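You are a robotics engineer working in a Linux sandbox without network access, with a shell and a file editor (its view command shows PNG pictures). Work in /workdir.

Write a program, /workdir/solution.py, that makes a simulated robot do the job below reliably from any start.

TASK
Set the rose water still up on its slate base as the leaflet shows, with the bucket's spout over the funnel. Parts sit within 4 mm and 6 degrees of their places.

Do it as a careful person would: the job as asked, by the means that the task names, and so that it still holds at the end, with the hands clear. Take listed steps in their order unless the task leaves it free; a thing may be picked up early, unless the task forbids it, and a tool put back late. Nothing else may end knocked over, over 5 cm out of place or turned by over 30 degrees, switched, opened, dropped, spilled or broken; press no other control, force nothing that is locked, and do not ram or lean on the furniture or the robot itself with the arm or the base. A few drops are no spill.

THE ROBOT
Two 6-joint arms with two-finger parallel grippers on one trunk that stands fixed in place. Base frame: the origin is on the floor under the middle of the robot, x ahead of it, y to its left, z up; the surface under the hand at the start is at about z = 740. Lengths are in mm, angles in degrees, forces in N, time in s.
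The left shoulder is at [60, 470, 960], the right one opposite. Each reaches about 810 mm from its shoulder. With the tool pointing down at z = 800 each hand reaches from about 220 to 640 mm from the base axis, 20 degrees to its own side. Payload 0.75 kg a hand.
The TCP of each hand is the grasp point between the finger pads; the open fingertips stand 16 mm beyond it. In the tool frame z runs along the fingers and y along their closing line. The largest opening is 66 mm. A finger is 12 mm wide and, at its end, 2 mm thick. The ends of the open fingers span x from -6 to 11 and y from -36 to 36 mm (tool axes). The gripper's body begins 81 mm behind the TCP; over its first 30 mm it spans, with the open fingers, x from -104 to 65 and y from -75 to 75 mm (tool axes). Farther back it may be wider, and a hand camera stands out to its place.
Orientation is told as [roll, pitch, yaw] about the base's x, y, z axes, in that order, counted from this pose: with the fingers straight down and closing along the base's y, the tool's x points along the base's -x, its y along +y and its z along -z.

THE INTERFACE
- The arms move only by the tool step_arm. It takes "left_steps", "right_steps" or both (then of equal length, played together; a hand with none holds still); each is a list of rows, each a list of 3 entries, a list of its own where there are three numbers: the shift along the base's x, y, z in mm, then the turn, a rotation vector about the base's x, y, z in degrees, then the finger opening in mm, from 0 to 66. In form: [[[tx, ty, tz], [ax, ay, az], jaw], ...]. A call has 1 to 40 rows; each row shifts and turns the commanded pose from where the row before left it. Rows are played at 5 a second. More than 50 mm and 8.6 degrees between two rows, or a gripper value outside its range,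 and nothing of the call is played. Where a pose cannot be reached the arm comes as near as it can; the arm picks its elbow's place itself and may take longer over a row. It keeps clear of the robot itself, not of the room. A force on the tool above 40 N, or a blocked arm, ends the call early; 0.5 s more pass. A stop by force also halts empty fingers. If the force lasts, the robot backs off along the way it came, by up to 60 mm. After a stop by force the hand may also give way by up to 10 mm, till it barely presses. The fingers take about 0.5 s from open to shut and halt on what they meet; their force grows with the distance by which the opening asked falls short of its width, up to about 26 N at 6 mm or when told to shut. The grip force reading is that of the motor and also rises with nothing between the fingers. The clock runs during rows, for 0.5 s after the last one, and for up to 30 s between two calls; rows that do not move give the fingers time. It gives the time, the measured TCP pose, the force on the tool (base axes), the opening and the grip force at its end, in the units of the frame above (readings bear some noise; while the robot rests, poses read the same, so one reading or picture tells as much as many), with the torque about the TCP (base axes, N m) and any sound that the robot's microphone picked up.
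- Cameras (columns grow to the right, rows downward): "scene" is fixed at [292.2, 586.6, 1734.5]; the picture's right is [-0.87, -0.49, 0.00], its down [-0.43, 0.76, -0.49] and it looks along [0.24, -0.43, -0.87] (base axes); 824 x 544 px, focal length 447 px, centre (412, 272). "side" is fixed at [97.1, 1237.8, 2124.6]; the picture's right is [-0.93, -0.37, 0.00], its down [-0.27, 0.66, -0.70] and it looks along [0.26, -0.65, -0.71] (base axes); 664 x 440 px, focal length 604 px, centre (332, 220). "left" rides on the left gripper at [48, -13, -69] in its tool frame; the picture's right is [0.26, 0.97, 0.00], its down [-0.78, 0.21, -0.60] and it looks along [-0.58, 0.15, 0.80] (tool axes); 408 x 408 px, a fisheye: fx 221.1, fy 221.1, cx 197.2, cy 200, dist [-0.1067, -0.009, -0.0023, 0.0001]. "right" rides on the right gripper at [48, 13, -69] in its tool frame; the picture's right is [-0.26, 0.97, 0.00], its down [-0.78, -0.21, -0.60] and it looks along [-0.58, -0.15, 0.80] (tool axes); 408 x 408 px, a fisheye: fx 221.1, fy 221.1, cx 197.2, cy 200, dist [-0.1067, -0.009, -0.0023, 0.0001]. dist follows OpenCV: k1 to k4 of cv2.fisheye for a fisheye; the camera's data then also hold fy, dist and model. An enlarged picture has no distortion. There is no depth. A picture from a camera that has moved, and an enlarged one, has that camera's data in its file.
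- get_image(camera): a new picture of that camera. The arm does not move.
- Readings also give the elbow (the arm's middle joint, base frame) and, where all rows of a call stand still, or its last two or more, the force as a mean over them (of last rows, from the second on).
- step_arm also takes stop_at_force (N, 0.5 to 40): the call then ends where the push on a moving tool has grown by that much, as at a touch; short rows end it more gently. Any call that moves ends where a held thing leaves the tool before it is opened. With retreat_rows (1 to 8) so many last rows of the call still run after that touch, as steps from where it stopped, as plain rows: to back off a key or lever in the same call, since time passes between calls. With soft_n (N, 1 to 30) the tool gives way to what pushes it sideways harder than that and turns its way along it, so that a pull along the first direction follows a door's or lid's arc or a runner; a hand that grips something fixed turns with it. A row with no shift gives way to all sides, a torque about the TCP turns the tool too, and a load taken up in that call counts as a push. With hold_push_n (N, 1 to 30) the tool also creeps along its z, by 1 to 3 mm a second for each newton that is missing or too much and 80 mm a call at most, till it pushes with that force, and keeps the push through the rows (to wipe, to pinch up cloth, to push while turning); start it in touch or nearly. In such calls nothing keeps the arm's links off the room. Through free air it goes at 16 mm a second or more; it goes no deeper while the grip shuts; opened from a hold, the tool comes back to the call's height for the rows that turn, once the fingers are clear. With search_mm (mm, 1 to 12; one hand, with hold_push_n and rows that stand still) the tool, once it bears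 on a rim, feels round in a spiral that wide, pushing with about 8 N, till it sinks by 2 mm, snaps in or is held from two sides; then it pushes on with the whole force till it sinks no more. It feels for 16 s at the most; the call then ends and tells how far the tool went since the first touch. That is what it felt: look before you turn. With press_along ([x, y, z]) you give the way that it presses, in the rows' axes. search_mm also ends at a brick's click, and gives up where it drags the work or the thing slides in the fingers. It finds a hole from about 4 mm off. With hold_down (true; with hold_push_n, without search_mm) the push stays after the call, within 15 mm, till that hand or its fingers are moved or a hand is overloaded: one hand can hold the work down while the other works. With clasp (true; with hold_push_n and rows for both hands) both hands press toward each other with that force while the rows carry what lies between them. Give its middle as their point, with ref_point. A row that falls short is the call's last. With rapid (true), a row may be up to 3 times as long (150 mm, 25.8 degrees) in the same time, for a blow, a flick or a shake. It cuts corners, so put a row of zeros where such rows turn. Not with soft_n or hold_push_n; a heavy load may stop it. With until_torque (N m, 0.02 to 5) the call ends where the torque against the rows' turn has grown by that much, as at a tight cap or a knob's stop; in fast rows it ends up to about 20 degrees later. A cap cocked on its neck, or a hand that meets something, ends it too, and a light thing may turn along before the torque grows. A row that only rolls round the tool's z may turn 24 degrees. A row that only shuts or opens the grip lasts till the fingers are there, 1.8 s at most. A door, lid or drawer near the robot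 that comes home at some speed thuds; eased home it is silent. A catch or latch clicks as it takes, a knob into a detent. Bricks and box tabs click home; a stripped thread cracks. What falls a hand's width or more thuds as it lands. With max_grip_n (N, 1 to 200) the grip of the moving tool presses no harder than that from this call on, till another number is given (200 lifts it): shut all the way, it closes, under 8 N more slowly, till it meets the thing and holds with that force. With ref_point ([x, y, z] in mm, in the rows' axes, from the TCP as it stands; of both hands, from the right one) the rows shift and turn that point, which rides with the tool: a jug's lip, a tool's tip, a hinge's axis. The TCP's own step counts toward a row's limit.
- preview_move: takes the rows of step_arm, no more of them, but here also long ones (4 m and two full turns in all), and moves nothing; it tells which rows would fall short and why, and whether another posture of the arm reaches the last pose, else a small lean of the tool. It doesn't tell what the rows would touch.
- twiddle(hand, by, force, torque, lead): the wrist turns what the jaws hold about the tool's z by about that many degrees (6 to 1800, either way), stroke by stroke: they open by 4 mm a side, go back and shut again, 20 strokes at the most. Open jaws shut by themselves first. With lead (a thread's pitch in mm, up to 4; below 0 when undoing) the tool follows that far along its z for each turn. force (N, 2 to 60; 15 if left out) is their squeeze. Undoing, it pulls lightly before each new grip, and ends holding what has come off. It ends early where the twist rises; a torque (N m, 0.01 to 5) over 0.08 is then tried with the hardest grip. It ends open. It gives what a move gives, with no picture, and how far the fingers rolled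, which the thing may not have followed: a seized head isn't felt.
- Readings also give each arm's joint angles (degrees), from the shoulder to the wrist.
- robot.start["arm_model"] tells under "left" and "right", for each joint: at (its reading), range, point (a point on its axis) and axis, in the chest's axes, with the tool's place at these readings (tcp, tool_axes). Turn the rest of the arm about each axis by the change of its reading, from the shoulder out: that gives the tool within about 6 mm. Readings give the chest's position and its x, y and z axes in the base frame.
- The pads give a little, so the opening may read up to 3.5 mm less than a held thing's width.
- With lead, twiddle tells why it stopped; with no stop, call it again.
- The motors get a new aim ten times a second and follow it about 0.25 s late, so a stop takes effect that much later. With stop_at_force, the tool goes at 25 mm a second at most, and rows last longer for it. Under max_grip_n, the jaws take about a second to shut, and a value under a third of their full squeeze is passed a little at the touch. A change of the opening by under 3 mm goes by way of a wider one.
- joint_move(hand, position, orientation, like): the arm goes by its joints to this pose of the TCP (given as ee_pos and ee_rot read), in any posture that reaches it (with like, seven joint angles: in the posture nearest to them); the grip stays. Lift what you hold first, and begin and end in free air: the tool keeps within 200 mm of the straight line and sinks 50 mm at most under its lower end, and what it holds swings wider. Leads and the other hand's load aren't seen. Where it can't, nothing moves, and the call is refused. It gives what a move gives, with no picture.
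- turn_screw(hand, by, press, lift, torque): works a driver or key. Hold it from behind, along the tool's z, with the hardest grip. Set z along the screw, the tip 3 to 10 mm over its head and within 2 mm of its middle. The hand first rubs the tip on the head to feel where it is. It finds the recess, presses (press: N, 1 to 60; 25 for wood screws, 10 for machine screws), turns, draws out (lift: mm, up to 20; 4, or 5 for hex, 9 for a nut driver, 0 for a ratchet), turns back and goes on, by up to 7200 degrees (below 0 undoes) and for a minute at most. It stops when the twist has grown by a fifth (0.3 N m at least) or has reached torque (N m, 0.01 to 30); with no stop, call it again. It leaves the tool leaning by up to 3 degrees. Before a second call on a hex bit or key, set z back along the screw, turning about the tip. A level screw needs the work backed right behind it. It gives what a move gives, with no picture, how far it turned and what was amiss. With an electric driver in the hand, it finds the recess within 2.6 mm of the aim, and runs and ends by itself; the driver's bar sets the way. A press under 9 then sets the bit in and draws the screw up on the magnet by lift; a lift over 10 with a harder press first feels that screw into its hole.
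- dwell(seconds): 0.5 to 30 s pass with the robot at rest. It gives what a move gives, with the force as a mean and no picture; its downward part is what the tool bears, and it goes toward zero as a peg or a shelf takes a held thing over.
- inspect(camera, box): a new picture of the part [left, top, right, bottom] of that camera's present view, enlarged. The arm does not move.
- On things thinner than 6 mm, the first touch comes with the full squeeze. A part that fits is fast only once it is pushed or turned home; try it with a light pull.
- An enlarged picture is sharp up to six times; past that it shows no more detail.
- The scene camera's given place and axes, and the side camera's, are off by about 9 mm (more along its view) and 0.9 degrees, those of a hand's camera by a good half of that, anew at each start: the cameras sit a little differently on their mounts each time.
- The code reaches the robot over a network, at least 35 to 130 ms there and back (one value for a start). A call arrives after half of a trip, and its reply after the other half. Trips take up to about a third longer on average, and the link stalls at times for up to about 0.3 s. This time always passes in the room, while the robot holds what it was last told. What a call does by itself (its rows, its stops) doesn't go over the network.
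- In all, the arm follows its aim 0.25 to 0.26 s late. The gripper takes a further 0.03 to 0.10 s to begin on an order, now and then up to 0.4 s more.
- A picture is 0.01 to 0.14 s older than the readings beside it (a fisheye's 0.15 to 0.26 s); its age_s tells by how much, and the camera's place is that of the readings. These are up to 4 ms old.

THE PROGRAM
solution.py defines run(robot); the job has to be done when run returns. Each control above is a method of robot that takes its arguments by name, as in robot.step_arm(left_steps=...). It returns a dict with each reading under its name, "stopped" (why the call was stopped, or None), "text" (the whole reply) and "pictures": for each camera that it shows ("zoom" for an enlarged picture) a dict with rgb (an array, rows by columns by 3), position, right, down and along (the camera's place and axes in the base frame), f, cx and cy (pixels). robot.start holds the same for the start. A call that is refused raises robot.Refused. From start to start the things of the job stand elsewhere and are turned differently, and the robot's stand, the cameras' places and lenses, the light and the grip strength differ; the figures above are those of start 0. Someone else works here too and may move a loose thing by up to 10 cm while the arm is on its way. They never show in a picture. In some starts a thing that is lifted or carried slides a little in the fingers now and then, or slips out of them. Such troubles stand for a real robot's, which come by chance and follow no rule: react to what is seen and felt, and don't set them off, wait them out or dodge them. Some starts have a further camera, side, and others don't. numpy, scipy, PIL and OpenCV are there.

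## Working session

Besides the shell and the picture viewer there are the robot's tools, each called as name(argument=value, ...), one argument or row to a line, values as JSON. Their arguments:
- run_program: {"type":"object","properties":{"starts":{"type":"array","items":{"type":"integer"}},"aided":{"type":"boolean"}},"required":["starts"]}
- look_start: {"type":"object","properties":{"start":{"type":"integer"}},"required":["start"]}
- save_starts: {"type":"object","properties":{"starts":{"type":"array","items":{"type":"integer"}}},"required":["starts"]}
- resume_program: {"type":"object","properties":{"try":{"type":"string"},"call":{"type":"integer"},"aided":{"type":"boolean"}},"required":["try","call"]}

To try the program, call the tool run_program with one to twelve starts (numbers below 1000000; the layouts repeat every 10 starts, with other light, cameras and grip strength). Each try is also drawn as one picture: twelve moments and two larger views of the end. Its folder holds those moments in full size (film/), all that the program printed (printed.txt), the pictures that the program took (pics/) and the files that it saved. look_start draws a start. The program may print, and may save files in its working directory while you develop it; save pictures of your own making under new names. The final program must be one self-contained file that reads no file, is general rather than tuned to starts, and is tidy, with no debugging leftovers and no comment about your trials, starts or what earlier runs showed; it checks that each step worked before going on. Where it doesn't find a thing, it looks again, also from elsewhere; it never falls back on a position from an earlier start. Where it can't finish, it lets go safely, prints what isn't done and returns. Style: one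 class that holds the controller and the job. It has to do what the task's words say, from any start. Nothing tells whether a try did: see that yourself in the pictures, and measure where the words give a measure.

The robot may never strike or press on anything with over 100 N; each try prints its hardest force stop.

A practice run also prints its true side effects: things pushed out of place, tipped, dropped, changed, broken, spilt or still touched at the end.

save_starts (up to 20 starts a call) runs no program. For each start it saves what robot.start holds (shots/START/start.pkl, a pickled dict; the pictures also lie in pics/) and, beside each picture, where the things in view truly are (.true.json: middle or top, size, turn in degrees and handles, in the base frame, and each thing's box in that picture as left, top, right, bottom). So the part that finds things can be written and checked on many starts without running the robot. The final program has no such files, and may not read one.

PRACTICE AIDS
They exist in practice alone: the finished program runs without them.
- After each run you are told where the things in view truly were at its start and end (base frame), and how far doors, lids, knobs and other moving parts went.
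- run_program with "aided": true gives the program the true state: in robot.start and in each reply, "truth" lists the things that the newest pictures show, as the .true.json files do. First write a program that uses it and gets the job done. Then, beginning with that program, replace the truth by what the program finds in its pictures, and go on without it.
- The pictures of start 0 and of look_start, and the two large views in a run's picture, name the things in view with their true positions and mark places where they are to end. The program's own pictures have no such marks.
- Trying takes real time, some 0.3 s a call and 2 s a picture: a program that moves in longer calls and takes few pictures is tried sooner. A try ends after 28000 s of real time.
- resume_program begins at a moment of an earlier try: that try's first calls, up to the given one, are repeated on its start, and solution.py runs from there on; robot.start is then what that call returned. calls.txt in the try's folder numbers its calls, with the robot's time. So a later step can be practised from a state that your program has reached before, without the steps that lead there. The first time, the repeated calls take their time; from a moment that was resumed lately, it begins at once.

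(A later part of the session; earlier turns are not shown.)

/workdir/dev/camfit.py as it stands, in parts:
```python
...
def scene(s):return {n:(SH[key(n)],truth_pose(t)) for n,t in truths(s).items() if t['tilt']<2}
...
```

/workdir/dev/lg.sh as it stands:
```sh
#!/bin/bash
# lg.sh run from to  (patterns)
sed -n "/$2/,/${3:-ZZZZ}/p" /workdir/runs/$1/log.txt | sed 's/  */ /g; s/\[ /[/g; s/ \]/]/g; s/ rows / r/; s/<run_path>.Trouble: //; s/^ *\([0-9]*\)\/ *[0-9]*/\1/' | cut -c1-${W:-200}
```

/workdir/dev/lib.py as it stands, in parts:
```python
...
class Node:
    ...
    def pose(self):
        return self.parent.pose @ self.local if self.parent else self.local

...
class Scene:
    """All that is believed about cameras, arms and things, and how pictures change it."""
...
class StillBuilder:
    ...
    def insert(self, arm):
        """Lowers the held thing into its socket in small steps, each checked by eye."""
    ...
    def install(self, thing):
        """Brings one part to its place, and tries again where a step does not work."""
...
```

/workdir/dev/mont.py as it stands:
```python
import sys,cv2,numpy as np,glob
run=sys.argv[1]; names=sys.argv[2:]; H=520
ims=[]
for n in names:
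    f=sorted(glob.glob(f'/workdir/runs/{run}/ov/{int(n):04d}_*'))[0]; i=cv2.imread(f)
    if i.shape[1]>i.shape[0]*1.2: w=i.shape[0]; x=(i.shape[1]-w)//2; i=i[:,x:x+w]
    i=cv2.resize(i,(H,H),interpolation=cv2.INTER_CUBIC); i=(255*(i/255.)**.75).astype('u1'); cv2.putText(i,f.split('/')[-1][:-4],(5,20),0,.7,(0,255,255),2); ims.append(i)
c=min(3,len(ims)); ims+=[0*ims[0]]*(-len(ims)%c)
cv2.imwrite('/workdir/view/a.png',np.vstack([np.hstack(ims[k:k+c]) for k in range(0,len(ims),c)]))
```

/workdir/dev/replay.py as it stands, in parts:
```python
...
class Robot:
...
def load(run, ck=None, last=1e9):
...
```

```bash
cd /workdir; W=170 dev/lg.sh 012_start47 'CHECKPOINT burner' | head -75
```

```text
210 >> CHECKPOINT burner call 53
217 0054_scene | burner + q0.78 s1.00 x0 d0.0 | stand + q0.69 s1.00 x0 d0.1 | pot + q0.76 s1.00 x0 d0.0 | sieve + q0.69 s1.00 x0 d0.1 | column + q0.59 s0.95 x0 d0.0 | bas
219 planned burner None
219 0055_scene | bottle + q0.69 s1.00 x0 d0.1 | funnel + q0.74 s1.00 x0 d0.0 | pillar + q0.83 s1.00 x0 d0.1 | bucket + q0.58 s1.00 x2 d0.2 | coil ? q0.00 s0.00 | pipe + q
219 >> PICK burner left width 38 tilt 0 cost 2.4 at [466.3 375.2 761.] q [-11.6 30.3 103.9 -4.2 45.3 -1.2]
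225 #56 l r23 pos [468.2 372.8 872.8] F [0.1 -0.3 1.2] w 54.0 
231 #58 l r11 pos [470.2 373.9 811.5] F [1. -1.4 2.] w 54.0 
233 0057_left | burner + q0.67 s1.00 x1 d0.2 | boiler + q0.96 s0.07 x0 d0.1
235 0059_left | burner - q0.02 s1.00 | boiler + q0.96 s0.07 x0 d0.0
235 0060_left | burner - q0.01 s1.00
235 >> TROUBLE the burner is not where it was
240 0061_scene | stand ? q0.00 s0.00 | pot ? q0.78 s0.12 | sieve + q0.59 s0.53 x0 d0.0 | column + q0.59 s0.86 x0 d0.1 | basket ? q0.00 s0.00 | dome + q0.74 s1.00 x0 d0.0
248 #63 l r29 pos [499.8 575.2 942.9] F [-6.6 -4.3 -0.8] w 66.0 
250 0062_scene | bottle + q0.67 s1.00 x0 d0.0 | funnel + q0.71 s1.00 x0 d0.0 | pillar + q0.84 s1.00 x0 d0.0 | bucket + q0.56 s1.00 x27 d1.4 | coil + q0.81 s1.00 x0 d0.1 |
254 0064_left | boiler + q0.78 s0.77 x0 d0.0 | leaflet + q0.57 s0.47 x1 d0.4
254 0065_left | burner + q0.72 s1.00 x3 d8.7
254 >> found burner [410.2 367.3 761.1] tilt 0 q0.50 -> True 0.72
255 planned burner None
255 >> PICK burner left width 38 tilt 0 cost 2.4 at [410.2 367.3 761.1] q [-14.6 23.8 116.7 -4.4 39.1 2.]
261 #66 l r29 pos [414.7 366.2 875.4] F [3.7 -0.5 -1.2] w 54.2 
266 #68 l r12 pos [414.8 366.5 810.3] F [-0.6 0. 0.1] w 54.2 
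268 0067_left | burner + q0.68 s1.00 x1 d0.7 | boiler + q0.94 s0.07 x0 d0.0
270 #70 l r7 pos [416.1 366.1 792.8] F [0.8 -0.5 1.7] w 54.2 
272 #71 l r7 pos [416. 367.2 780.8] F [0. 0.4 1.8] w 54.2 
276 #72 l r8 pos [416.2 368.3 779.9] F [0.2 -0.2 3.9] w 35.9 
280 #73 l r10 pos [416.8 367. 813.1] F [-0.1 0.1 -3.5] w 35.9 
282 0069_left | burner + q0.67 s1.00 x0 d0.1
282 0074_left | burner + q0.66 s0.89 x0 d0.5
282 >> in hand: shift [0.3 -0.1 -0.2] turn [0.5 0.8 -0.2] width 35.9
294 #75 l r30 pos [400.5 13.6 820.] F [1.2 -1.5 -0.8] w 0.3 stopped in row 30 (left hand): the held thing left the tool; the commanded pose is now the measured one 
294 >> TROUBLE the left arm was stopped: stopped in row 30 (left hand): the held thing left the tool; the commanded pose is now the measured one
296 0076_left | burner - q0.25 s0.66
296 >> TROUBLE the burner left the fingers
302 0077_scene | stand + q0.68 s1.00 x0 d0.0 | pot + q0.75 s1.00 x0 d0.0 | sieve + q0.68 s1.00 x0 d0.0 | column + q0.61 s0.95 x0 d0.1 | basket + q0.67 s1.00 x2 d0.1 | dom
303 #79 l r0 pos [400.5 13.8 819.9] F [0.5 -1.4 0.1] w 0.3 
311 #80 l r40 pos [542.6 161.4 956.2] F [1. 0.2 -2.6] w 66.2 
313 #81 l r5 pos [545.4 165.1 964.6] F [0. 0.3 -0.9] w 66.2 
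315 0078_scene | bottle + q0.66 s1.00 x0 d0.0 | funnel + q0.73 s0.84 x0 d0.0 | pillar + q0.84 s1.00 x0 d0.0 | bucket + q0.58 s1.00 x14 d1.0 | coil ? q0.00 s0.00 | pipe + 
325 #83 l r40 pos [149.8 171.8 1051.5] F [1.7 -3.1 1.1] w 66.2 
329 #84 l r12 pos [114.6 217.5 1039.7] F [1.4 -1.7 0.5] w 66.2 
331 0082_left | slate + q0.60 s1.00 x1 d0.0 | boiler + q0.65 s0.36 x3 d0.1 | cooler + q0.66 s0.79 x1 d0.1 | pot + q0.60 s0.81 x1 d0.0 | column + q0.56 s1.00 x3 d0.2
335 0085_scene | slate + q0.64 s1.00 x7 d0.1 | boiler + q0.72 s0.63 x0 d0.0 | cooler + q0.62 s0.64 x1 d0.0 | leaflet + q0.76 s0.34 x1 d0.1 | pot + q0.73 s1.00 x0 d0.0 | s
335 0086_scene | burner + q0.45 s0.65 x2 d1.2
335 >> found burner [268.6 -7.1 760.9] tilt 75 q0.64 -> False 0.45
343 #88 l r17 pos [152.9 274.6 988.1] F [0.4 -1.9 1.] w 66.2 
345 0087_side | slate + q0.64 s1.00 x3 d0.1 | boiler + q0.60 s0.35 x14 d0.2 | cooler + q0.64 s0.56 x0 d0.0 | leaflet + q0.58 s0.20 x1 d0.1 | pot + q0.72 s1.00 x1 d0.0 | s
350 #90 l r17 pos [112. 216.1 1035.3] F [-1.2 2.1 -2.4] w 66.2 
355 #91 r r26 pos [403.5 -309.1 994.1] F [-3.5 -2.1 -1.9] w 66.0 
358 0089_left | slate + q0.48 s1.00 x0 d0.0 | boiler + q0.74 s0.81 x0 d0.0 | leaflet + q0.33 s0.65 x1 d0.1
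365 #93 r r26 pos [115.8 -216.7 1040.3] F [1.8 2.1 1.3] w 66.0 
373 #94 l r37 pos [261.5 2.8 937.4] F [-0.5 6.7 -0.3] w 66.2 
375 0092_right | slate + q0.44 s0.94 x1 d0.2 | cooler + q0.62 s0.81 x1 d0.2 | bottle + q0.51 s1.00 x1 d0.1 | pillar + q0.66 s1.00 x3 d0.1 | bucket + q0.63 s0.38 x1 d0.2 |
382 #96 l r28 pos [545.8 522.4 1045.9] F [-1.6 -0.2 -3.4] w 66.2 
384 0095_left | slate + q0.68 s1.00 x2 d0.1 | boiler + q0.69 s0.76 x0 d0.0 | leaflet + q0.51 s0.70 x1 d0.2 | funnel + q0.55 s0.56 x1 d0.1 | coil + q0.93 s0.34 x11 d0.1
392 #98 l r36 pos [114.1 217.1 1040.] F [1.5 -3.5 1.7] w 66.2 
401 #99 r r38 pos [576.8 -554.9 1026.9] F [-6.5 1.5 -2.1] w 66.0 
402 0097_left | boiler + q0.75 s0.73 x0 d0.0 | leaflet + q0.54 s0.45 x1 d0.3
411 #101 r r38 pos [113.8 -214.9 1041.2] F [1.3 2.8 2.2] w 66.0 
417 #102 l r22 pos [189. 172.3 949.5] F [-0.2 3. -0.8] w 66.2 
418 0100_right | cooler + q0.59 s0.76 x1 d0.0 | bucket + q0.59 s0.84 x17 d0.4
423 #104 l r21 pos [113.1 217. 1040.] F [0.4 -2.6 1.8] w 66.2 
430 #105 r r34 pos [570.9 -226.1 1000.3] F [-5.2 -1.6 -0.7] w 66.0 
432 0103_left | slate + q0.66 s0.28 x1 d0.0 | boiler + q0.73 s0.75 x0 d0.0 | leaflet + q0.35 s0.90 x2 d0.3
441 #107 r r34 pos [113.7 -217.1 1039.8] F [0.9 2.6 0.7] w 66.0 
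447 #108 l r27 pos [468.2 300.8 954.2] F [-0.3 -0.6 1.4] w 66.2 
449 0106_right | slate + q0.59 s0.97 x2 d0.1 | cooler + q0.61 s0.67 x1 d0.1 | pillar + q0.66 s1.00 x1 d0.1 | bucket + q0.55 s1.00 x12 d0.2 | coil + q0.44 s1.00 x2 d0.2 | 
457 #110 l r27 pos [115.1 217.4 1041.4] F [0.6 0.1 -2.] w 66.2 
461 #111 r r17 pos [183.8 -165.9 936.] F [0.4 0.3 1.8] w 66.0 
463 0109_left | slate + q0.50 s0.92 x1 d0.0 | boiler + q0.71 s0.41 x1 d0.0 | leaflet + q0.51 s0.74 x2 d0.1 | basket + q0.64 s0.81 x1 d0.1
474 #113 r r35 pos [275.5 -585.6 1017.4] F [1.6 0.9 -1.7] w 66.0 
476 0112_right | slate + q0.39 s1.00 x1 d0.1 | cooler + q0.53 s0.82 x1 d0.1 | leaflet - q0.26 s0.80 | bottle + q0.43 s1.00 x0 d0.1 | pipe + q0.54 s0.93 x2 d0.0
485 #115 r r27 pos [114.2 -215.8 1039.6] F [0.5 -0.8 -2.2] w 66.0 
493 #116 l r40 pos [602.7 654.1 958.8] F [-5.5 -2.9 -0.4] w 66.2 
495 #117 l r2 pos [602.7 654.2 958.9] F [-4.6 -3.2 -1.1] w 66.2 
496 0114_right | cooler + q0.61 s0.64 x3 d0.2
```

```bash
cd /workdir; W=170 dev/lg.sh 012_start40 'CHECKPOINT pot' 'CHECKPOINT sieve' | head -32; echo ...;  W=170 dev/lg.sh 012_start40 'PICK funnel' | grep -v '#'
```

```text
398 >> CHECKPOINT pot call 120
403 0121_scene | pot + q0.76 s1.00 x0 d0.0 | sieve + q0.65 s1.00 x0 d0.0 | column + q0.62 s0.93 x2 d0.0 | basket + q0.65 s1.00 x2 d0.1 | dome + q0.77 s1.00 x0 d0.0
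404 planned pot None
404 0122_scene | bottle ? q0.62 s0.17 | funnel + q0.61 s0.49 x0 d0.0 | pillar + q0.83 s0.85 x0 d0.1 | bucket ? q0.00 s0.00 | coil + q0.74 s1.00 x0 d0.0 | pipe ? q0.00 s0.
404 >> PICK pot left width 52 tilt 15 cost 0.0 at [531.1 209.5 788.] q [-29.4 36.6 82. 2.4 48.3 -8.7]
408 #123 l r10 pos [506.1 220.2 919.] F [5. -3.2 -0.3] w 66.0 
413 #125 l r12 pos [522.7 214.1 859.4] F [-3.6 2.4 0.2] w 66.0 
415 0124_left | pot + q0.80 s1.00 x0 d0.0 | boiler + q0.89 s0.13 x1 d0.2
418 #127 l r7 pos [526.9 211.9 838.9] F [-3.3 2.3 0.4] w 66.0 
421 #128 l r7 pos [529.6 211.9 827.5] F [-5.2 1.8 0.6] w 66.0 
423 #129 l r8 pos [531.6 211. 827.9] F [-4. 2. 0.5] w 0.0 
423 0126_left | pot + q0.78 s1.00 x0 d0.0 | slate ? q0.80 s0.06 | boiler + q0.87 s0.08 x1 d0.1
423 >> TROUBLE the fingers did not close squarely on the pot
428 0130_scene | pot - q0.13 s0.83 | sieve + q0.66 s1.00 x0 d0.0 | column + q0.62 s1.00 x1 d0.0 | basket + q0.68 s1.00 x1 d0.0 | dome + q0.72 s0.89 x0 d0.0
430 0131_scene | pot - q0.09 s0.82
432 0132_side | pot ? q0.12 s0.43
439 #134 l r31 pos [572.7 374.7 959.1] F [-6.8 -0.2 -1.7] w 65.9 
441 0133_scene | bottle + q0.61 s1.00 x5 d0.2 | funnel + q0.78 s0.82 x0 d0.1 | pillar + q0.83 s0.89 x0 d0.0 | bucket + q0.68 s0.24 x1 d0.1 | coil + q0.69 s0.75 x1 d0.0 | 
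445 0135_left | slate + q0.48 s0.78 x2 d0.1 | boiler + q0.70 s0.83 x0 d0.0 | leaflet + q0.51 s0.53 x1 d0.2 | column + q0.74 s1.00 x0 d0.0 | basket + q0.67 s0.96 x1 d0.0
445 0136_left | pot + q0.83 s1.00 x0 d0.5
445 >> found pot [510.3 266.8 788.] tilt 0 q0.73 -> True 0.83
446 planned pot None
446 >> PICK pot left width 52 tilt 15 cost 0.0 at [510.3 266.8 788.] q [-20.4 30.8 92.9 -13.6 46.5 47.6]
451 #137 l r22 pos [496.2 288.3 919.2] F [5.5 -1. -0.3] w 65.9 
456 #139 l r12 pos [504.3 274.5 859.] F [0.7 -0.7 1.8] w 65.9 
458 0138_left | pot + q0.78 s1.00 x0 d0.3 | boiler + q0.91 s0.11 x0 d0.0
460 #141 l r7 pos [508. 269.7 839.4] F [-4.5 1.9 1.1] w 65.9 
462 #142 l r7 pos [509.7 266.7 828.5] F [-3.4 2.1 0.8] w 65.9 
466 #143 l r8 pos [510.5 265.4 828.1] F [-5.4 1.4 2.1] w 52.1 
471 #144 l r10 pos [509.2 265.8 855.4] F [-0.2 -0.4 -5.1] w 52.1 
473 0140_left | pot + q0.78 s1.00 x0 d0.1 | boiler + q0.91 s0.19 x0 d0.0
473 0145_left | pot + q0.72 s0.98 x0 d0.5
...
937 >> PICK funnel right width 44 tilt 15 cost 0.0 at [620.2 -244. 770.5] q [22.5 51.7 60. -2. 53.2 7.2]
947 0290_right | funnel + q0.81 s1.00 x1 d0.3 | cooler + q0.73 s0.11 x6 d0.1
960 0292_right | funnel + q0.74 s1.00 x1 d0.3 | cooler + q0.75 s0.12 x4 d0.1
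960 0297_right | funnel + q0.65 s0.92 x1 d1.0
960 >> in hand: shift [2.5 -0. 0.7] turn [0. 0.6 -0.] width 41.8
972 0299_right | funnel + q0.58 s0.92 x0 d0.0 | bottle + q0.63 s0.94 x1 d0.1
974 0300_scene | funnel + q0.66 s0.74 x1 d0.7 | bottle + q0.68 s0.52 x2 d0.1
974 0301_side | funnel + q0.65 s0.75 x1 d0.2 | bottle + q0.67 s0.87 x1 d0.0
974 >> wanted 42.0 aside 1.8 height 41.3 lean 0.4 seen [True, True]
979 0303_right | funnel + q0.60 s0.92 x0 d0.0 | bottle + q0.66 s0.86 x1 d0.0
979 >> wanted 22.0 aside 0.1 height 24.6 lean 0.1 seen [True, True]
984 0305_right | funnel + q0.61 s0.92 x0 d0.0 | bottle + q0.63 s0.76 x1 d0.0
984 >> wanted 11.0 aside 0.4 height 13.2 lean 0.3 seen [True, True]
991 0307_right | funnel + q0.62 s0.90 x0 d0.0 | bottle + q0.69 s0.66 x1 d0.0
991 >> wanted -1.0 aside 0.7 height 1.4 lean 0.4 seen [True, True]
1003 0310_right | funnel + q0.76 s1.00 x1 d1.2 | bottle + q0.62 s0.62 x0 d0.0
1005 0311_scene | funnel + q0.86 s0.67 x1 d0.5 | bottle + q0.69 s0.44 x6 d0.0
1005 0312_side | funnel + q0.83 s0.93 x0 d0.1 | bottle + q0.60 s0.75 x1 d0.0
1005 >> check aside 0.3 height -2.9 lean 0.1 seen [True, True, True]
1010 0313_scene | funnel + q0.74 s0.67 x0 d0.0 | pillar + q0.84 s0.29 x2 d0.0 | bucket + q0.60 s0.81 x2 d0.0 | coil + q0.78 s1.00 x0 d0.0 | pipe + q0.62 s0.77 x2 d0.5
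1012 0314_scene | funnel + q0.86 s0.68 x1 d0.0 | bottle + q0.70 s0.43 x4 d0.0
1012 0315_side | funnel + q0.83 s0.93 x0 d0.0 | bottle + q0.63 s0.74 x1 d0.0
1012 >> check aside 0.3 height -2.9 lean 0.1 seen [True, True]
1013 planned funnel None
1013 >> PICK funnel right width 44 tilt 30 cost 0.0 at [512.1 -118.5 851.8] q [37.4 30.3 87.4 3.1 32. -5.8]
1024 0317_right | funnel + q0.80 s0.93 x0 d0.1 | slate + q0.72 s0.12 x14 d0.1 | bottle + q0.54 s0.48 x1 d0.1
1046 0319_right | funnel + q0.76 s0.91 x1 d0.2 | slate + q0.73 s0.14 x11 d0.1 | bottle + q0.64 s0.55 x1 d0.1
1046 0324_right | funnel + q0.65 s0.93 x0 d0.8
1046 >> in hand: shift [0.4 -0. 0.2] turn [0. 0.2 0.2] width 42.0
1054 0326_right | funnel + q0.62 s0.91 x1 d0.2 | bottle + q0.53 s1.00 x0 d0.1
1056 0327_scene | funnel + q0.66 s0.79 x1 d0.4 | bottle + q0.70 s0.51 x2 d0.1
1057 0328_side | funnel + q0.65 s0.87 x1 d0.2 | bottle + q0.68 s0.87 x1 d0.0
1057 >> wanted 42.0 aside 0.6 height 40.5 lean 0.4 seen [True, True]
1064 0330_right | funnel + q0.62 s0.93 x0 d0.0 | bottle + q0.67 s0.90 x1 d0.0
1064 >> wanted 22.0 aside 0.8 height 23.6 lean 0.4 seen [True, True]
1071 0332_right | funnel + q0.65 s0.88 x0 d0.0 | bottle + q0.70 s0.88 x1 d0.0
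1071 >> wanted 11.0 aside 0.8 height 12.2 lean 0.3 seen [True, True]
1077 0334_right | funnel + q0.62 s0.81 x0 d0.0 | bottle + q0.70 s0.80 x1 d0.0
1077 >> wanted -1.0 aside 0.6 height 0.0 lean 0.1 seen [True, True]
1089 0337_right | funnel + q0.78 s0.91 x3 d2.3 | bottle + q0.70 s0.71 x0 d0.0
1091 0338_scene | funnel + q0.89 s0.67 x1 d0.4 | bottle + q0.67 s0.44 x5 d0.0
1091 0339_side | funnel + q0.89 s0.93 x0 d0.1 | bottle + q0.62 s0.76 x1 d0.0
1091 >> check aside 0.1 height -3.0 lean 0.1 seen [True, True, True]
1096 0340_scene | funnel + q0.81 s0.68 x0 d0.0 | pillar + q0.79 s0.91 x0 d0.0 | bucket + q0.62 s0.78 x1 d0.0 | coil + q0.78 s1.00 x0 d0.0 | pipe + q0.59 s0.36 x5 d0.5
1098 0341_scene | funnel + q0.90 s0.68 x1 d0.0 | bottle + q0.68 s0.42 x3 d0.0
1098 0342_side | funnel + q0.89 s0.93 x0 d0.0 | bottle + q0.63 s0.75 x1 d0.0
1098 >> check aside 0.1 height -3.0 lean 0.1 seen [True, True]
1098 planned funnel None
1098 >> PICK funnel right width 44 tilt 15 cost 0.0 at [512.3 -118.6 851.9] q [34.6 40.7 64.4 11.1 63.6 -45.]
1110 0344_right | funnel + q0.79 s1.00 x0 d0.0 | slate + q0.71 s0.16 x2 d0.1 | bottle + q0.53 s0.53 x1 d0.1
1126 0346_right | funnel + q0.77 s1.00 x1 d0.2 | slate + q0.65 s0.23 x2 d0.1 | bottle + q0.46 s0.62 x1 d0.1
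1126 0351_right | funnel + q0.63 s0.93 x0 d0.1
1126 >> in hand: shift [0.5 0. -0.3] turn [0.4 0.1 0.1] width 42.4
1134 0353_right | funnel + q0.59 s0.93 x0 d0.0 | bottle + q0.60 s0.96 x0 d0.1
1136 0354_scene | funnel + q0.63 s0.73 x1 d0.4 | bottle + q0.70 s0.52 x2 d0.1
1136 0355_side | funnel + q0.67 s0.77 x0 d0.1 | bottle + q0.68 s0.88 x1 d0.0
1136 >> wanted 42.0 aside 0.3 height 41.0 lean 0.1 seen [True, True]
1141 0357_right | funnel + q0.61 s0.92 x0 d0.0 | bottle + q0.65 s0.89 x1 d0.0
1141 >> wanted 22.0 aside 0.6 height 23.7 lean 0.1 seen [True, True]
1146 0359_right | funnel + q0.60 s0.91 x0 d0.0 | bottle + q0.61 s0.77 x1 d0.0
1146 >> wanted 11.0 aside 0.9 height 13.1 lean 0.2 seen [True, True]
1153 0361_right | funnel + q0.61 s0.88 x0 d0.0 | bottle + q0.67 s0.70 x1 d0.0
1153 >> wanted -1.0 aside 0.8 height 1.3 lean 0.2 seen [True, True]
1162 0364_right | funnel + q0.75 s1.00 x1 d1.0 | bottle + q0.68 s0.63 x1 d0.0
1164 0365_scene | funnel + q0.86 s0.67 x1 d0.5 | bottle + q0.69 s0.44 x5 d0.0
1164 0366_side | funnel + q0.84 s0.93 x0 d0.1 | bottle + q0.68 s0.69 x1 d0.0
1164 >> check aside 0.6 height -2.9 lean 0.1 seen [True, True, True]
1168 0367_scene | funnel + q0.74 s0.67 x0 d0.0 | pillar + q0.84 s0.29 x3 d0.3 | bucket + q0.59 s0.79 x2 d0.0 | coil + q0.80 s1.00 x0 d0.0 | pipe + q0.56 s0.75 x6 d0.8
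1170 0368_scene | funnel + q0.87 s0.67 x0 d0.0 | bottle + q0.69 s0.44 x5 d0.0
1170 0369_side | funnel + q0.84 s0.93 x0 d0.0 | bottle + q0.65 s0.71 x1 d0.0
1170 >> check aside 0.6 height -2.9 lean 0.1 seen [True, True]
1171 planned funnel None
1171 >> PICK funnel right width 44 tilt 15 cost 0.0 at [512.3 -118.2 852.] q [42.5 44.4 57.6 -13.7 71.7 66.8]
1181 0371_right | funnel + q0.84 s1.00 x0 d0.1 | slate ? q0.67 s0.06 | bottle + q0.51 s0.54 x2 d0.1
1200 0373_right | funnel + q0.80 s1.00 x1 d0.1 | slate + q0.61 s0.06 x123 d3.7 | bottle + q0.54 s0.56 x7 d0.8
1200 0378_right | funnel + q0.67 s0.92 x0 d0.9
1200 >> in hand: shift [0.3 0. -0.4] turn [0.1 0.4 0.1] width 42.5
1212 0380_right | funnel + q0.55 s0.92 x0 d0.1 | bottle + q0.64 s0.94 x1 d0.1
1214 0381_scene | funnel + q0.63 s0.72 x0 d0.4 | bottle + q0.76 s0.38 x3 d0.3
1215 0382_side | funnel + q0.68 s0.75 x0 d0.0 | bottle + q0.67 s0.87 x1 d0.1
1215 >> wanted 42.0 aside 0.3 height 43.3 lean 0.2 seen [True, True]
1221 0384_right | funnel + q0.61 s0.92 x0 d0.0 | bottle + q0.65 s0.85 x1 d0.0
1221 >> wanted 22.0 aside 0.2 height 22.5 lean 0.0 seen [True, True]
1227 0386_right | funnel + q0.59 s0.88 x0 d0.0 | bottle + q0.65 s0.75 x0 d0.0
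1227 >> wanted 11.0 aside 0.3 height 12.0 lean 0.0 seen [True, True]
1234 0388_right | funnel + q0.62 s0.88 x0 d0.0 | bottle + q0.69 s0.66 x1 d0.0
1234 >> wanted -1.0 aside 0.9 height 0.2 lean 0.2 seen [True, True]
1245 0391_right | funnel + q0.76 s1.00 x1 d1.3 | bottle + q0.64 s0.64 x1 d0.0
1247 0392_scene | funnel + q0.86 s0.51 x0 d0.2 | bottle + q0.75 s0.32 x2 d0.1
1247 0393_side | funnel + q0.83 s0.93 x0 d0.0 | bottle + q0.67 s0.70 x1 d0.0
1247 >> check aside 0.8 height -3.0 lean 0.2 seen [True, True, True]
1252 0394_scene | funnel + q0.72 s0.50 x0 d0.0 | pillar + q0.83 s0.30 x2 d0.2 | bucket + q0.57 s0.80 x0 d0.0 | coil + q0.80 s1.00 x0 d0.0 | pipe + q0.63 s0.73 x4 d0.6
1254 0395_scene | funnel + q0.84 s0.50 x0 d0.0 | bottle + q0.75 s0.34 x3 d0.0
1254 0396_side | funnel + q0.83 s0.93 x0 d0.0 | bottle + q0.64 s0.72 x0 d0.0
1254 >> check aside 0.8 height -3.0 lean 0.1 seen [True, True]
1255 planned funnel None
1255 >> PICK funnel right width 44 tilt 15 cost 0.0 at [513.7 -119.1 851.9] q [32.7 49.3 48.4 15.6 81. -87.7]
1268 0398_right | funnel + q0.82 s1.00 x1 d0.0 | slate + q0.73 s0.17 x45 d4.6 | bottle + q0.40 s0.47 x72 d6.7
1286 0400_right | funnel + q0.78 s1.00 x1 d0.2 | slate + q0.65 s0.20 x4 d0.2 | bottle + q0.38 s0.53 x10 d0.5
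1286 0405_right | funnel + q0.69 s0.95 x0 d0.2
1286 >> in hand: shift [1.2 -0. -3.8] turn [-0.1 0.3 0.2] width 41.7
1301 0407_right | funnel + q0.58 s0.94 x0 d0.0 | bottle + q0.62 s0.98 x34 d7.1
1303 0408_scene | funnel + q0.70 s0.67 x0 d0.2 | bottle + q0.70 s0.52 x3 d0.3
1303 0409_side | funnel + q0.69 s0.78 x0 d0.1 | bottle + q0.69 s0.88 x1 d0.1
1303 >> wanted 42.0 aside 1.0 height 34.9 lean 0.1 seen [True, True]
1309 0411_right | funnel + q0.61 s0.95 x0 d0.0 | bottle + q0.66 s0.95 x1 d0.0
1309 >> wanted 22.0 aside 1.1 height 24.6 lean 0.3 seen [True, True]
1315 0413_right | funnel + q0.61 s0.89 x0 d0.0 | bottle + q0.65 s0.79 x0 d0.0
1315 >> wanted 11.0 aside 0.5 height 11.9 lean 0.2 seen [True, True]
1321 0415_right | funnel + q0.64 s0.90 x0 d0.0 | bottle + q0.67 s0.68 x0 d0.0
1321 >> wanted -1.0 aside 0.6 height 0.6 lean 0.4 seen [True, True]
1331 0418_right | funnel + q0.73 s1.00 x0 d0.7 | bottle + q0.63 s0.56 x63 d2.6
1333 0419_scene | funnel + q0.85 s0.71 x1 d0.3 | bottle + q0.71 s0.42 x38 d4.3
1333 0420_side | funnel + q0.83 s0.93 x0 d0.0 | bottle + q0.62 s0.76 x2 d2.6
1333 >> check aside 0.7 height -2.8 lean 0.2 seen [True, True, True]
1338 0421_scene | funnel + q0.71 s0.70 x1 d0.0 | pillar + q0.87 s0.25 x1 d0.1 | bucket + q0.59 s0.73 x1 d0.0 | coil + q0.79 s1.00 x0 d0.0 | pipe + q0.55 s0.73 x2 d0.4
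1340 0422_scene | funnel + q0.85 s0.70 x0 d0.0 | bottle + q0.70 s0.44 x3 d0.3
1340 0423_side | funnel + q0.84 s0.93 x0 d0.0 | bottle + q0.69 s0.70 x1 d0.2
1340 >> check aside 0.7 height -2.9 lean 0.1 seen [True, True]
1340 planned funnel None
1340 >> PICK funnel right width 44 tilt 15 cost 0.0 at [512.3 -119.1 851.9] q [43. 51.6 44. -14.5 85.4 94.]
1353 0425_right | funnel + q0.82 s1.00 x0 d0.1 | slate ? q0.76 s0.06 | bottle + q0.54 s0.53 x3 d0.2
1372 0427_right | funnel + q0.78 s1.00 x1 d0.2 | slate + q0.83 s0.07 x3 d0.2 | bottle + q0.57 s0.62 x3 d0.2
1372 0433_right | funnel + q0.75 s0.92 x0 d0.1
1372 >> in hand: shift [-0.5 -0. -0.4] turn [0.1 -0. -0.] width 42.0
1387 0435_right | funnel + q0.60 s0.92 x0 d0.0 | bottle + q0.62 s0.98 x1 d0.0
1389 0436_scene | funnel + q0.65 s0.74 x1 d0.4 | bottle + q0.71 s0.52 x2 d0.1
1389 0437_side | funnel + q0.71 s0.78 x1 d0.1 | bottle + q0.69 s0.87 x1 d0.0
1389 >> wanted 42.0 aside 1.0 height 40.5 lean 0.3 seen [True, True]
1396 0439_right | funnel + q0.60 s0.92 x0 d0.0 | bottle + q0.64 s0.91 x1 d0.0
1396 >> wanted 22.0 aside 1.6 height 21.9 lean 0.3 seen [True, True]
1402 0441_right | funnel + q0.60 s0.89 x0 d0.0 | bottle + q0.66 s0.85 x0 d0.0
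1402 >> wanted 11.0 aside 0.8 height 13.3 lean 0.5 seen [True, True]
1409 0443_right | funnel + q0.63 s0.88 x0 d0.0 | bottle + q0.69 s0.73 x0 d0.0
1409 >> wanted -1.0 aside 0.8 height 0.1 lean 0.4 seen [True, True]
1419 0446_right | funnel + q0.74 s1.00 x2 d1.9 | bottle + q0.62 s0.72 x1 d0.0
1421 0447_scene | funnel + q0.84 s0.70 x1 d0.2 | bottle + q0.68 s0.43 x5 d0.0
1421 0448_side | funnel + q0.85 s0.93 x0 d0.0 | bottle + q0.66 s0.71 x0 d0.0
1421 >> check aside 0.5 height -3.1 lean 0.1 seen [True, True, True]
1421 >> TROUBLE the funnel is not in its place
```

```bash
cd /workdir; W=120 dev/lg.sh 012_start42 'CHECKPOINT burner' | grep -E 'PICK|TROUBLE|check|planned.*\[|found' | cut -c1-118 | head -60; W=130 dev/lg.sh 012_start42 'CHECKPOINT coil' | grep -A28 -m1 'wanted 96'
```

```text
564 >> found dome [632.5 213. 773.2] tilt 7 q0.48 -> False 0.48
566 >> found dome [632.6 212.9 773.] tilt 6 q0.47 -> False 0.47
596 >> PICK burner right width 38 tilt 15 cost 2.4 at [357.4 -146.2 752.] q [49. 28.4 112.5 -3.1 23.4 -2.5]
664 >> check aside 0.1 height 0.2 lean 0.2 seen [True, True, True]
687 >> found dome [628.4 207. 777.4] tilt 29 q0.49 -> False 0.49
689 >> found dome [628. 206.8 777.4] tilt 29 q0.51 -> False 0.51
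717 >> found dome [628.7 215. 777.4] tilt 29 q0.51 -> False 0.51
720 >> found dome [628.8 214.9 777.4] tilt 29 q0.50 -> False 0.50
731 >> found dome [626.9 218.1 777.3] tilt 29 q0.51 -> False 0.51
733 >> found dome [627.2 218. 777.3] tilt 28 q0.50 -> False 0.50
815 >> found dome [631.6 213. 775.1] tilt 14 q0.51 -> False 0.51
817 >> found dome [631.8 213. 774.9] tilt 13 q0.50 -> False 0.50
882 >> found dome [628.5 214.7 776.1] tilt 18 q0.44 -> False 0.44
884 >> found dome [628.6 214.6 776.1] tilt 18 q0.45 -> False 0.45
887 >> found dome [638.6 212.8 765.9] tilt 110 q0.46 -> False 0.46
908 >> PICK wick holder left width 16 tilt 50 cost 2.4 at [609.8 281.1 753.5] q [-35.3 55. 72.8 66.2 55.8 -110.6]
1039 >> check aside 0.5 height -0.2 lean 1.0 seen [True, None, True]
1161 >> found dome [635.1 209.8 771.] tilt 0 q0.50 -> False 0.50
1163 >> found dome [636.1 218. 777.6] tilt 33 q0.49 -> False 0.49
1165 >> found dome [635.8 210.1 771.] tilt 0 q0.49 -> False 0.49
1166 >> found dome [635.2 216.3 776.9] tilt 24 q0.48 -> False 0.48
1168 >> found dome [635.5 210.1 766.9] tilt 129 q0.49 -> False 0.49
1169 >> found dome [637.7 222.5 767.7] tilt 101 q0.44 -> False 0.44
1171 >> found dome [627.1 214.9 777.] tilt 45 q0.48 -> False 0.48
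1205 >> found dome [627. 212.1 776.7] tilt 22 q0.53 -> False 0.53
1206 >> found dome [627.3 212. 776.7] tilt 22 q0.55 -> False 0.55
1208 >> found dome [627.3 212.1 776.7] tilt 22 q0.54 -> False 0.54
1209 >> found dome [627.1 212. 776.8] tilt 23 q0.52 -> False 0.52
1212 >> found dome [640.4 211.3 769.5] tilt 87 q0.56 -> True 0.57
1212 >> PICK stand left width 58 tilt -60 cost 0.0 at [287. 415.7 773.1] q [-13.6 34. 110.8 0.7 85.2 2.8]
1294 >> check aside 0.7 height 0.5 lean 0.1 seen [True, None, True]
1299 >> PICK pot left width 52 tilt 60 cost 0.0 at [427. 233.8 788.1] q [-13.3 48.4 80.5 -47.3 91.5 136.5]
1390 >> check aside 1.2 height 2.3 lean 0.1 seen [True, None, True]
1395 >> PICK sieve right width 12 tilt 30 cost 1.2 at [308. 123.1 753.6] q [65.8 54.6 63. 13.6 34.5 -32.]
1476 >> check aside 0.9 height -0.0 lean 0.0 seen [True, True, True]
1482 >> PICK column left width 52 tilt 60 cost 0.0 at [583.7 464.9 776.] q [17.3 53.3 74.5 -59.7 77.4 125.7]
1574 >> check aside 0.7 height 1.1 lean 0.2 seen [True, None, True]
1580 >> PICK basket left width 12 tilt 60 cost 1.2 at [380.8 441.8 774.] q [-19.8 36.7 99.4 26.1 85.5 -143.8]
1663 >> TROUBLE a place is beyond the left arm's reach
1690 >> TROUBLE a place is beyond the left arm's reach
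1725 >> PICK basket right width 12 tilt 30 cost 1.2 at [369.2 100.2 769.] q [62.4 50.9 64.1 -0.2 34.3 -6.2]
1816 >> check aside 1.2 height -1.9 lean 0.1 seen [True, True, None]
1822 >> PICK dome left width 58 tilt 105 cost 2.4 at [641.2 213. 769.3] q [-22.9 56.5 56.4 -7.4 47.2 -15.7]
1925 >> check aside 0.4 height 2.6 lean 0.1 seen [True, True, True]
1935 >> check aside 0.2 height 3.2 lean 0.1 seen [True, True]
1936 >> PICK dome right width 19 tilt 30 cost 1.2 at [530. -105.2 960.2] q [37.6 27.9 67.5 2. 54.6 -12.3]
2039 >> check aside 0.4 height 2.9 lean 0.1 seen [True, True, True]
2050 >> check aside 2.4 height 2.2 lean 0.0 seen [True, True]
2055 >> PICK bottle right width 17.6 tilt 45 cost 1.2 at [435.2 -337.5 795.1] q [4.4 37.6 88.6 28.4 86.6 -141.1]
2160 >> check aside 0.7 height 0.4 lean 0.1 seen [True, True, True]
2165 >> PICK funnel right width 44 tilt -45 cost 0.0 at [305.2 -288.7 770.6] q [34.7 41. 95.3 0.9 88.1 5.8]
2202 >> TROUBLE no clear way was found for the right arm
2244 >> PICK funnel left width 44 tilt 30 cost 0.0 at [392.7 -78.8 761.5] q [-58.2 54.5 60.1 -4.8 38.2 14.5]
2323 >> check aside 0.5 height -3.0 lean 0.1 seen [True, True, True]
2332 >> check aside 0.5 height -3.0 lean 0.1 seen [True, True]
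2332 >> PICK funnel left width 44 tilt 30 cost 0.0 at [548.4 86.6 851.9] q [-40.4 41.5 67. 8.2 43.7 -10.4]
2407 >> check aside 0.6 height -3.0 lean 0.1 seen [True, True, True]
2415 >> check aside 0.6 height -3.1 lean 0.1 seen [True, True]
2415 >> PICK funnel left width 44 tilt 30 cost 0.0 at [548.1 87.5 851.9] q [-45.4 46.5 57.6 26.9 57.2 -52.3]
2479 >> check aside 0.1 height -3.2 lean 0.1 seen [True, True, True]
3058 >> wanted 96.0 aside 2.3 height 97.5 lean 0.8 seen [True, True]
3062 #839 r r9 pos [535.8 16.1 1059.3] F [7.6 8.5 1.5] w 18.2 
3063 0840_right | coil + q0.46 s0.92 x0 d0.0 | bucket + q0.57 s0.76 x1 d0.0
3063 >> wanted 76.0 aside 1.4 height 70.1 lean 0.8 seen [True, True]
3069 #841 r r6 pos [534.6 16.9 1051.2] F [7.2 8.2 1.9] w 18.2 
3071 0842_right | coil + q0.51 s0.60 x1 d0.0 | bucket + q0.63 s0.76 x1 d0.0
3071 >> wanted 65.0 aside 0.8 height 61.9 lean 0.4 seen [True, True]
3080 #843 r r9 pos [533. 18.3 1024.9] F [7.9 8.1 0.4] w 18.2 
3084 0844_right | coil ? q0.31 s0.50 | bucket + q0.55 s0.79 x2 d0.0
3084 0845_right | coil + q0.45 s0.43 x2 d0.0
3084 >> wanted 39.9 aside 1.1 height 35.8 lean 0.2 seen [None, True]
3093 #846 r r9 pos [532.7 17.8 998.5] F [6. 5.4 0.7] w 18.2 
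3097 0847_right | coil ? q0.39 s0.27 | bucket + q0.61 s0.91 x0 d0.0
3099 0848_right | coil - q0.30 s0.67
3099 0849_right | coil + q0.61 s0.93 x11 d10.5
3099 >> wanted 13.8 aside 10.6 height 11.0 lean 0.8 seen [None, True]
3116 #850 r r18 pos [544.9 24.3 1066.2] F [-5.4 -6.1 -3.] w 18.2 
3118 0851_right | coil + q0.57 s0.94 x49 d9.9 | bucket + q0.57 s0.80 x1 d0.0
3118 >> wanted 76.0 aside 11.2 height 77.5 lean 0.7 seen [True, True]
3123 #852 r r9 pos [536.3 17.8 1065.] F [7.4 7.6 0.8] w 18.2 
3125 0853_right | coil + q0.55 s0.92 x0 d0.3 | bucket + q0.56 s0.79 x1 d0.0
3125 >> wanted 76.0 aside 1.4 height 76.2 lean 0.2 seen [True, True]
3130 #854 r r7 pos [534.6 17.7 1054.6] F [8.3 8.2 2.] w 18.2 
3132 0855_right | coil + q0.55 s0.75 x4 d0.1 | bucket + q0.60 s0.77 x0 d0.0
3132 >> wanted 65.0 aside 1.3 height 65.9 lean 0.8 seen [True, True]
3141 #856 r r9 pos [533.5 16.6 1033.3] F [7.7 8.3 0.7] w 18.2 
3143 0857_right | coil + q0.59 s0.43 x0 d0.1 | bucket + q0.61 s0.80 x0 d0.0
3143 >> wanted 43.9 aside 0.9 height 44.5 lean 0.2 seen [True, True]
3153 #858 r r9 pos [532.9 17.3 1011.7] F [2.4 2.7 1.2] w 18.2 
```

```bash
cd /workdir; grep -B1 -m1 'found dome \[638.6' runs/012_start42/log.txt | cut -c1-60; grep -B1 -m1 'found dome \[632.5' runs/012_start42/log.txt | cut -c1-60; grep -B1 -m1 'found dome \[640.4' runs/012_start42/log.txt | cut -c1-60; python dev/mont.py 012_start42 842 847 849 $(grep -B1 -E 'found dome \[(638.6|632.5|640.4)' runs/012_start42/log.txt | grep -o ' 0[0-9][0-9][0-9]_' | tr -d ' _' | head -3)
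```

```text
 887/141   0209_left  | dome - q0.30 s1.00
 887/141 >> found dome [638.6 212.8 765.9] tilt 110 q0.46 ->
 564/103   0130_left  | dome - q0.17 s1.00
 564/103 >> found dome [632.5 213.  773.2] tilt 7 q0.48 -> F
1212/176   0302_left  | dome + q0.57 s1.00 x8 d1.6
1212/176 >> found dome [640.4 211.3 769.5] tilt 87 q0.56 -> 
```

View /workdir/view/a.png

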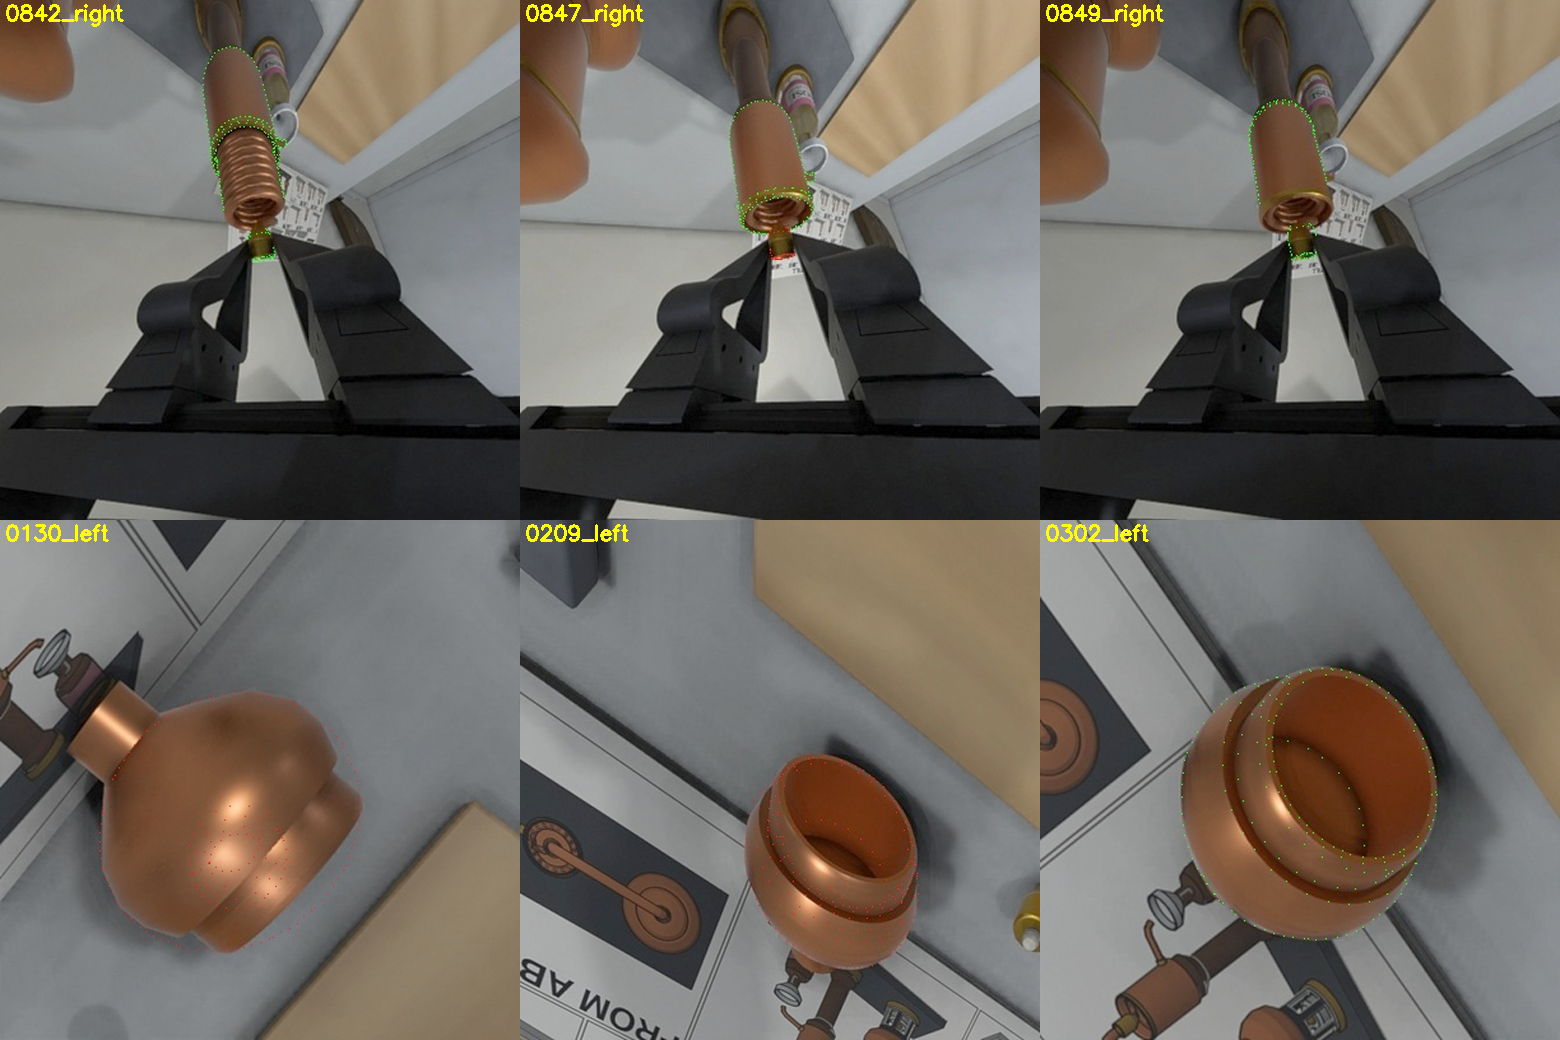

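```bash
cd /workdir; cat > /tmp/t1.py <<'EOF'
import sys; sys.path.insert(0,'/workdir/dev')
from replay import *
run,ck,names=sys.argv[1],sys.argv[2],sys.argv[3:]
m,b,r=load(run,ck)
ti=m.Scene.take_in
def take(s,t,pic,fit):
    was=t.pose[:3,3].copy(); seen=(pic.camera.pose@fit.pose)[:3,3]; x=ti(s,t,pic,fit)
    if t.name in names: print(pic.tag,t.name,'seen-was',seen-was,'now',t.pose[:3,3],'q%.2f s%.2f x%.0f'%(fit.quality,fit.share,x))
    return x
m.Scene.take_in=take
try: b.install(b.scene.things[names[0]])
except Diverged as e: print(e)
EOF
export OMP_NUM_THREADS=1 OPENBLAS_NUM_THREADS=1; python /tmp/t1.py 012_start42 pot pot stand | tail -22; python - <<'EOF'
import sys; sys.path.insert(0,'/workdir/dev')
from replay import *
r=Robot('012_start42')
for n in (842,847,130,209): p=r.rec[n][3]['pictures']['zoom']; print(r.rec[n][2],p['f'],p['cx'],p['cy'])
print({k:v for k,v in r.start['pictures']['right'].items() if k!='rgb'})
EOF
```

```text
0326_scene pot seen-was [ 0.9 -1.  -2. ] now [427.9 233.2 749. ] q0.76 s1.00 x0
0330_left pot seen-was [-1.   0.7 -0.4] now [427.  233.8 749.1] q0.71 s1.00 x2
0332_left pot seen-was [-0.  -0.2  0.4] now [427.  233.7 749.1] q0.65 s1.00 x0
0337_left pot seen-was [ 0.  -0.2  0.3] now [424.8 234.6 778.4] q0.77 s1.00 x0
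0339_left pot seen-was [ 0.   0.2 -0.3] now [ 529.1 -106.5  842.6] q0.73 s0.99 x0
0339_left stand seen-was [-1.6  0.5  0.9] now [ 530.4 -106.   758.2] q0.50 s0.59 x4
0340_side pot seen-was [ 0.2 -0.1  0.6] now [ 529.5 -106.1  842.6] q0.75 s0.97 x1
0340_side stand seen-was [-0.1  0.1  0.2] now [ 530.4 -105.9  758.2] q0.47 s0.72 x10
0342_left pot seen-was [-0.   0.  -0.2] now [ 528.1 -106.   821. ] q0.74 s0.98 x0
0342_left stand seen-was [-0.9  0.9 -1.9] now [ 530.2 -105.9  758.1] q0.45 s0.47 x10
0344_left pot seen-was [-0.1  0.1 -0.1] now [ 529.5 -107.1  820.5] q0.75 s0.97 x0
0344_left stand seen-was [-1.5  0.3 -0.1] now [ 530.2 -105.9  758.2] q0.42 s0.48 x5
0346_left pot seen-was [ 0.1 -0.1 -0. ] now [ 529.4 -106.2  808.9] q0.78 s0.91 x0
0346_left stand seen-was [-1.2  0.1  1.1] now [ 530.2 -105.9  758.2] q0.37 s0.42 x4
0348_left pot seen-was [ 0.2 -0.2  0.1] now [ 530.2 -105.8  803.3] q0.77 s0.90 x0
0348_left stand seen-was [-1.9  3.9 -0. ] now [ 530.1 -105.8  758.1] q0.38 s0.42 x20
0351_left pot seen-was [ 0.3  0.4 -0.2] now [ 531.2 -106.1  803.2] q0.64 s0.89 x0
0351_left stand seen-was [-2.1  6.8 -0.7] now [528.3 -99.7 757. ] q0.42 s0.53 x30
0352_side pot seen-was [-0.1 -0.6  0.6] now [ 530.9 -106.1  803.2] q0.78 s1.00 x0
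{'camera': 'right', 'box': [80, 0, 294, 214]} 95.1 203.8 203.8
{'camera': 'right', 'box': [81, 3, 291, 213]} 95.1 203.8 203.8
{'camera': 'left', 'box': [233, 94, 301, 162]} 928.1 -152.9 571.4
{'camera': 'left', 'box': [102, 29, 180, 107]} 445.0 393.2 612.1
{'position': array([ 281.7, -118.1, 1093.9]), 'right': array([ 0.2534,  0.9671, -0.021 ]), 'down': array([ 0.784 , -0.1926,  0.5902]), 'along': array([ 0.5667, -0.1661, -0.807 ]), 'f': 221.1, 'cx': 197.2, 'cy': 200.0, 'fy': 221.1, 'dist': array([-1.067e-01, -9.000e-03, -2.300e-03,  1.000e-04]), 'model': 'fisheye', 'age_s': 0.187}
```

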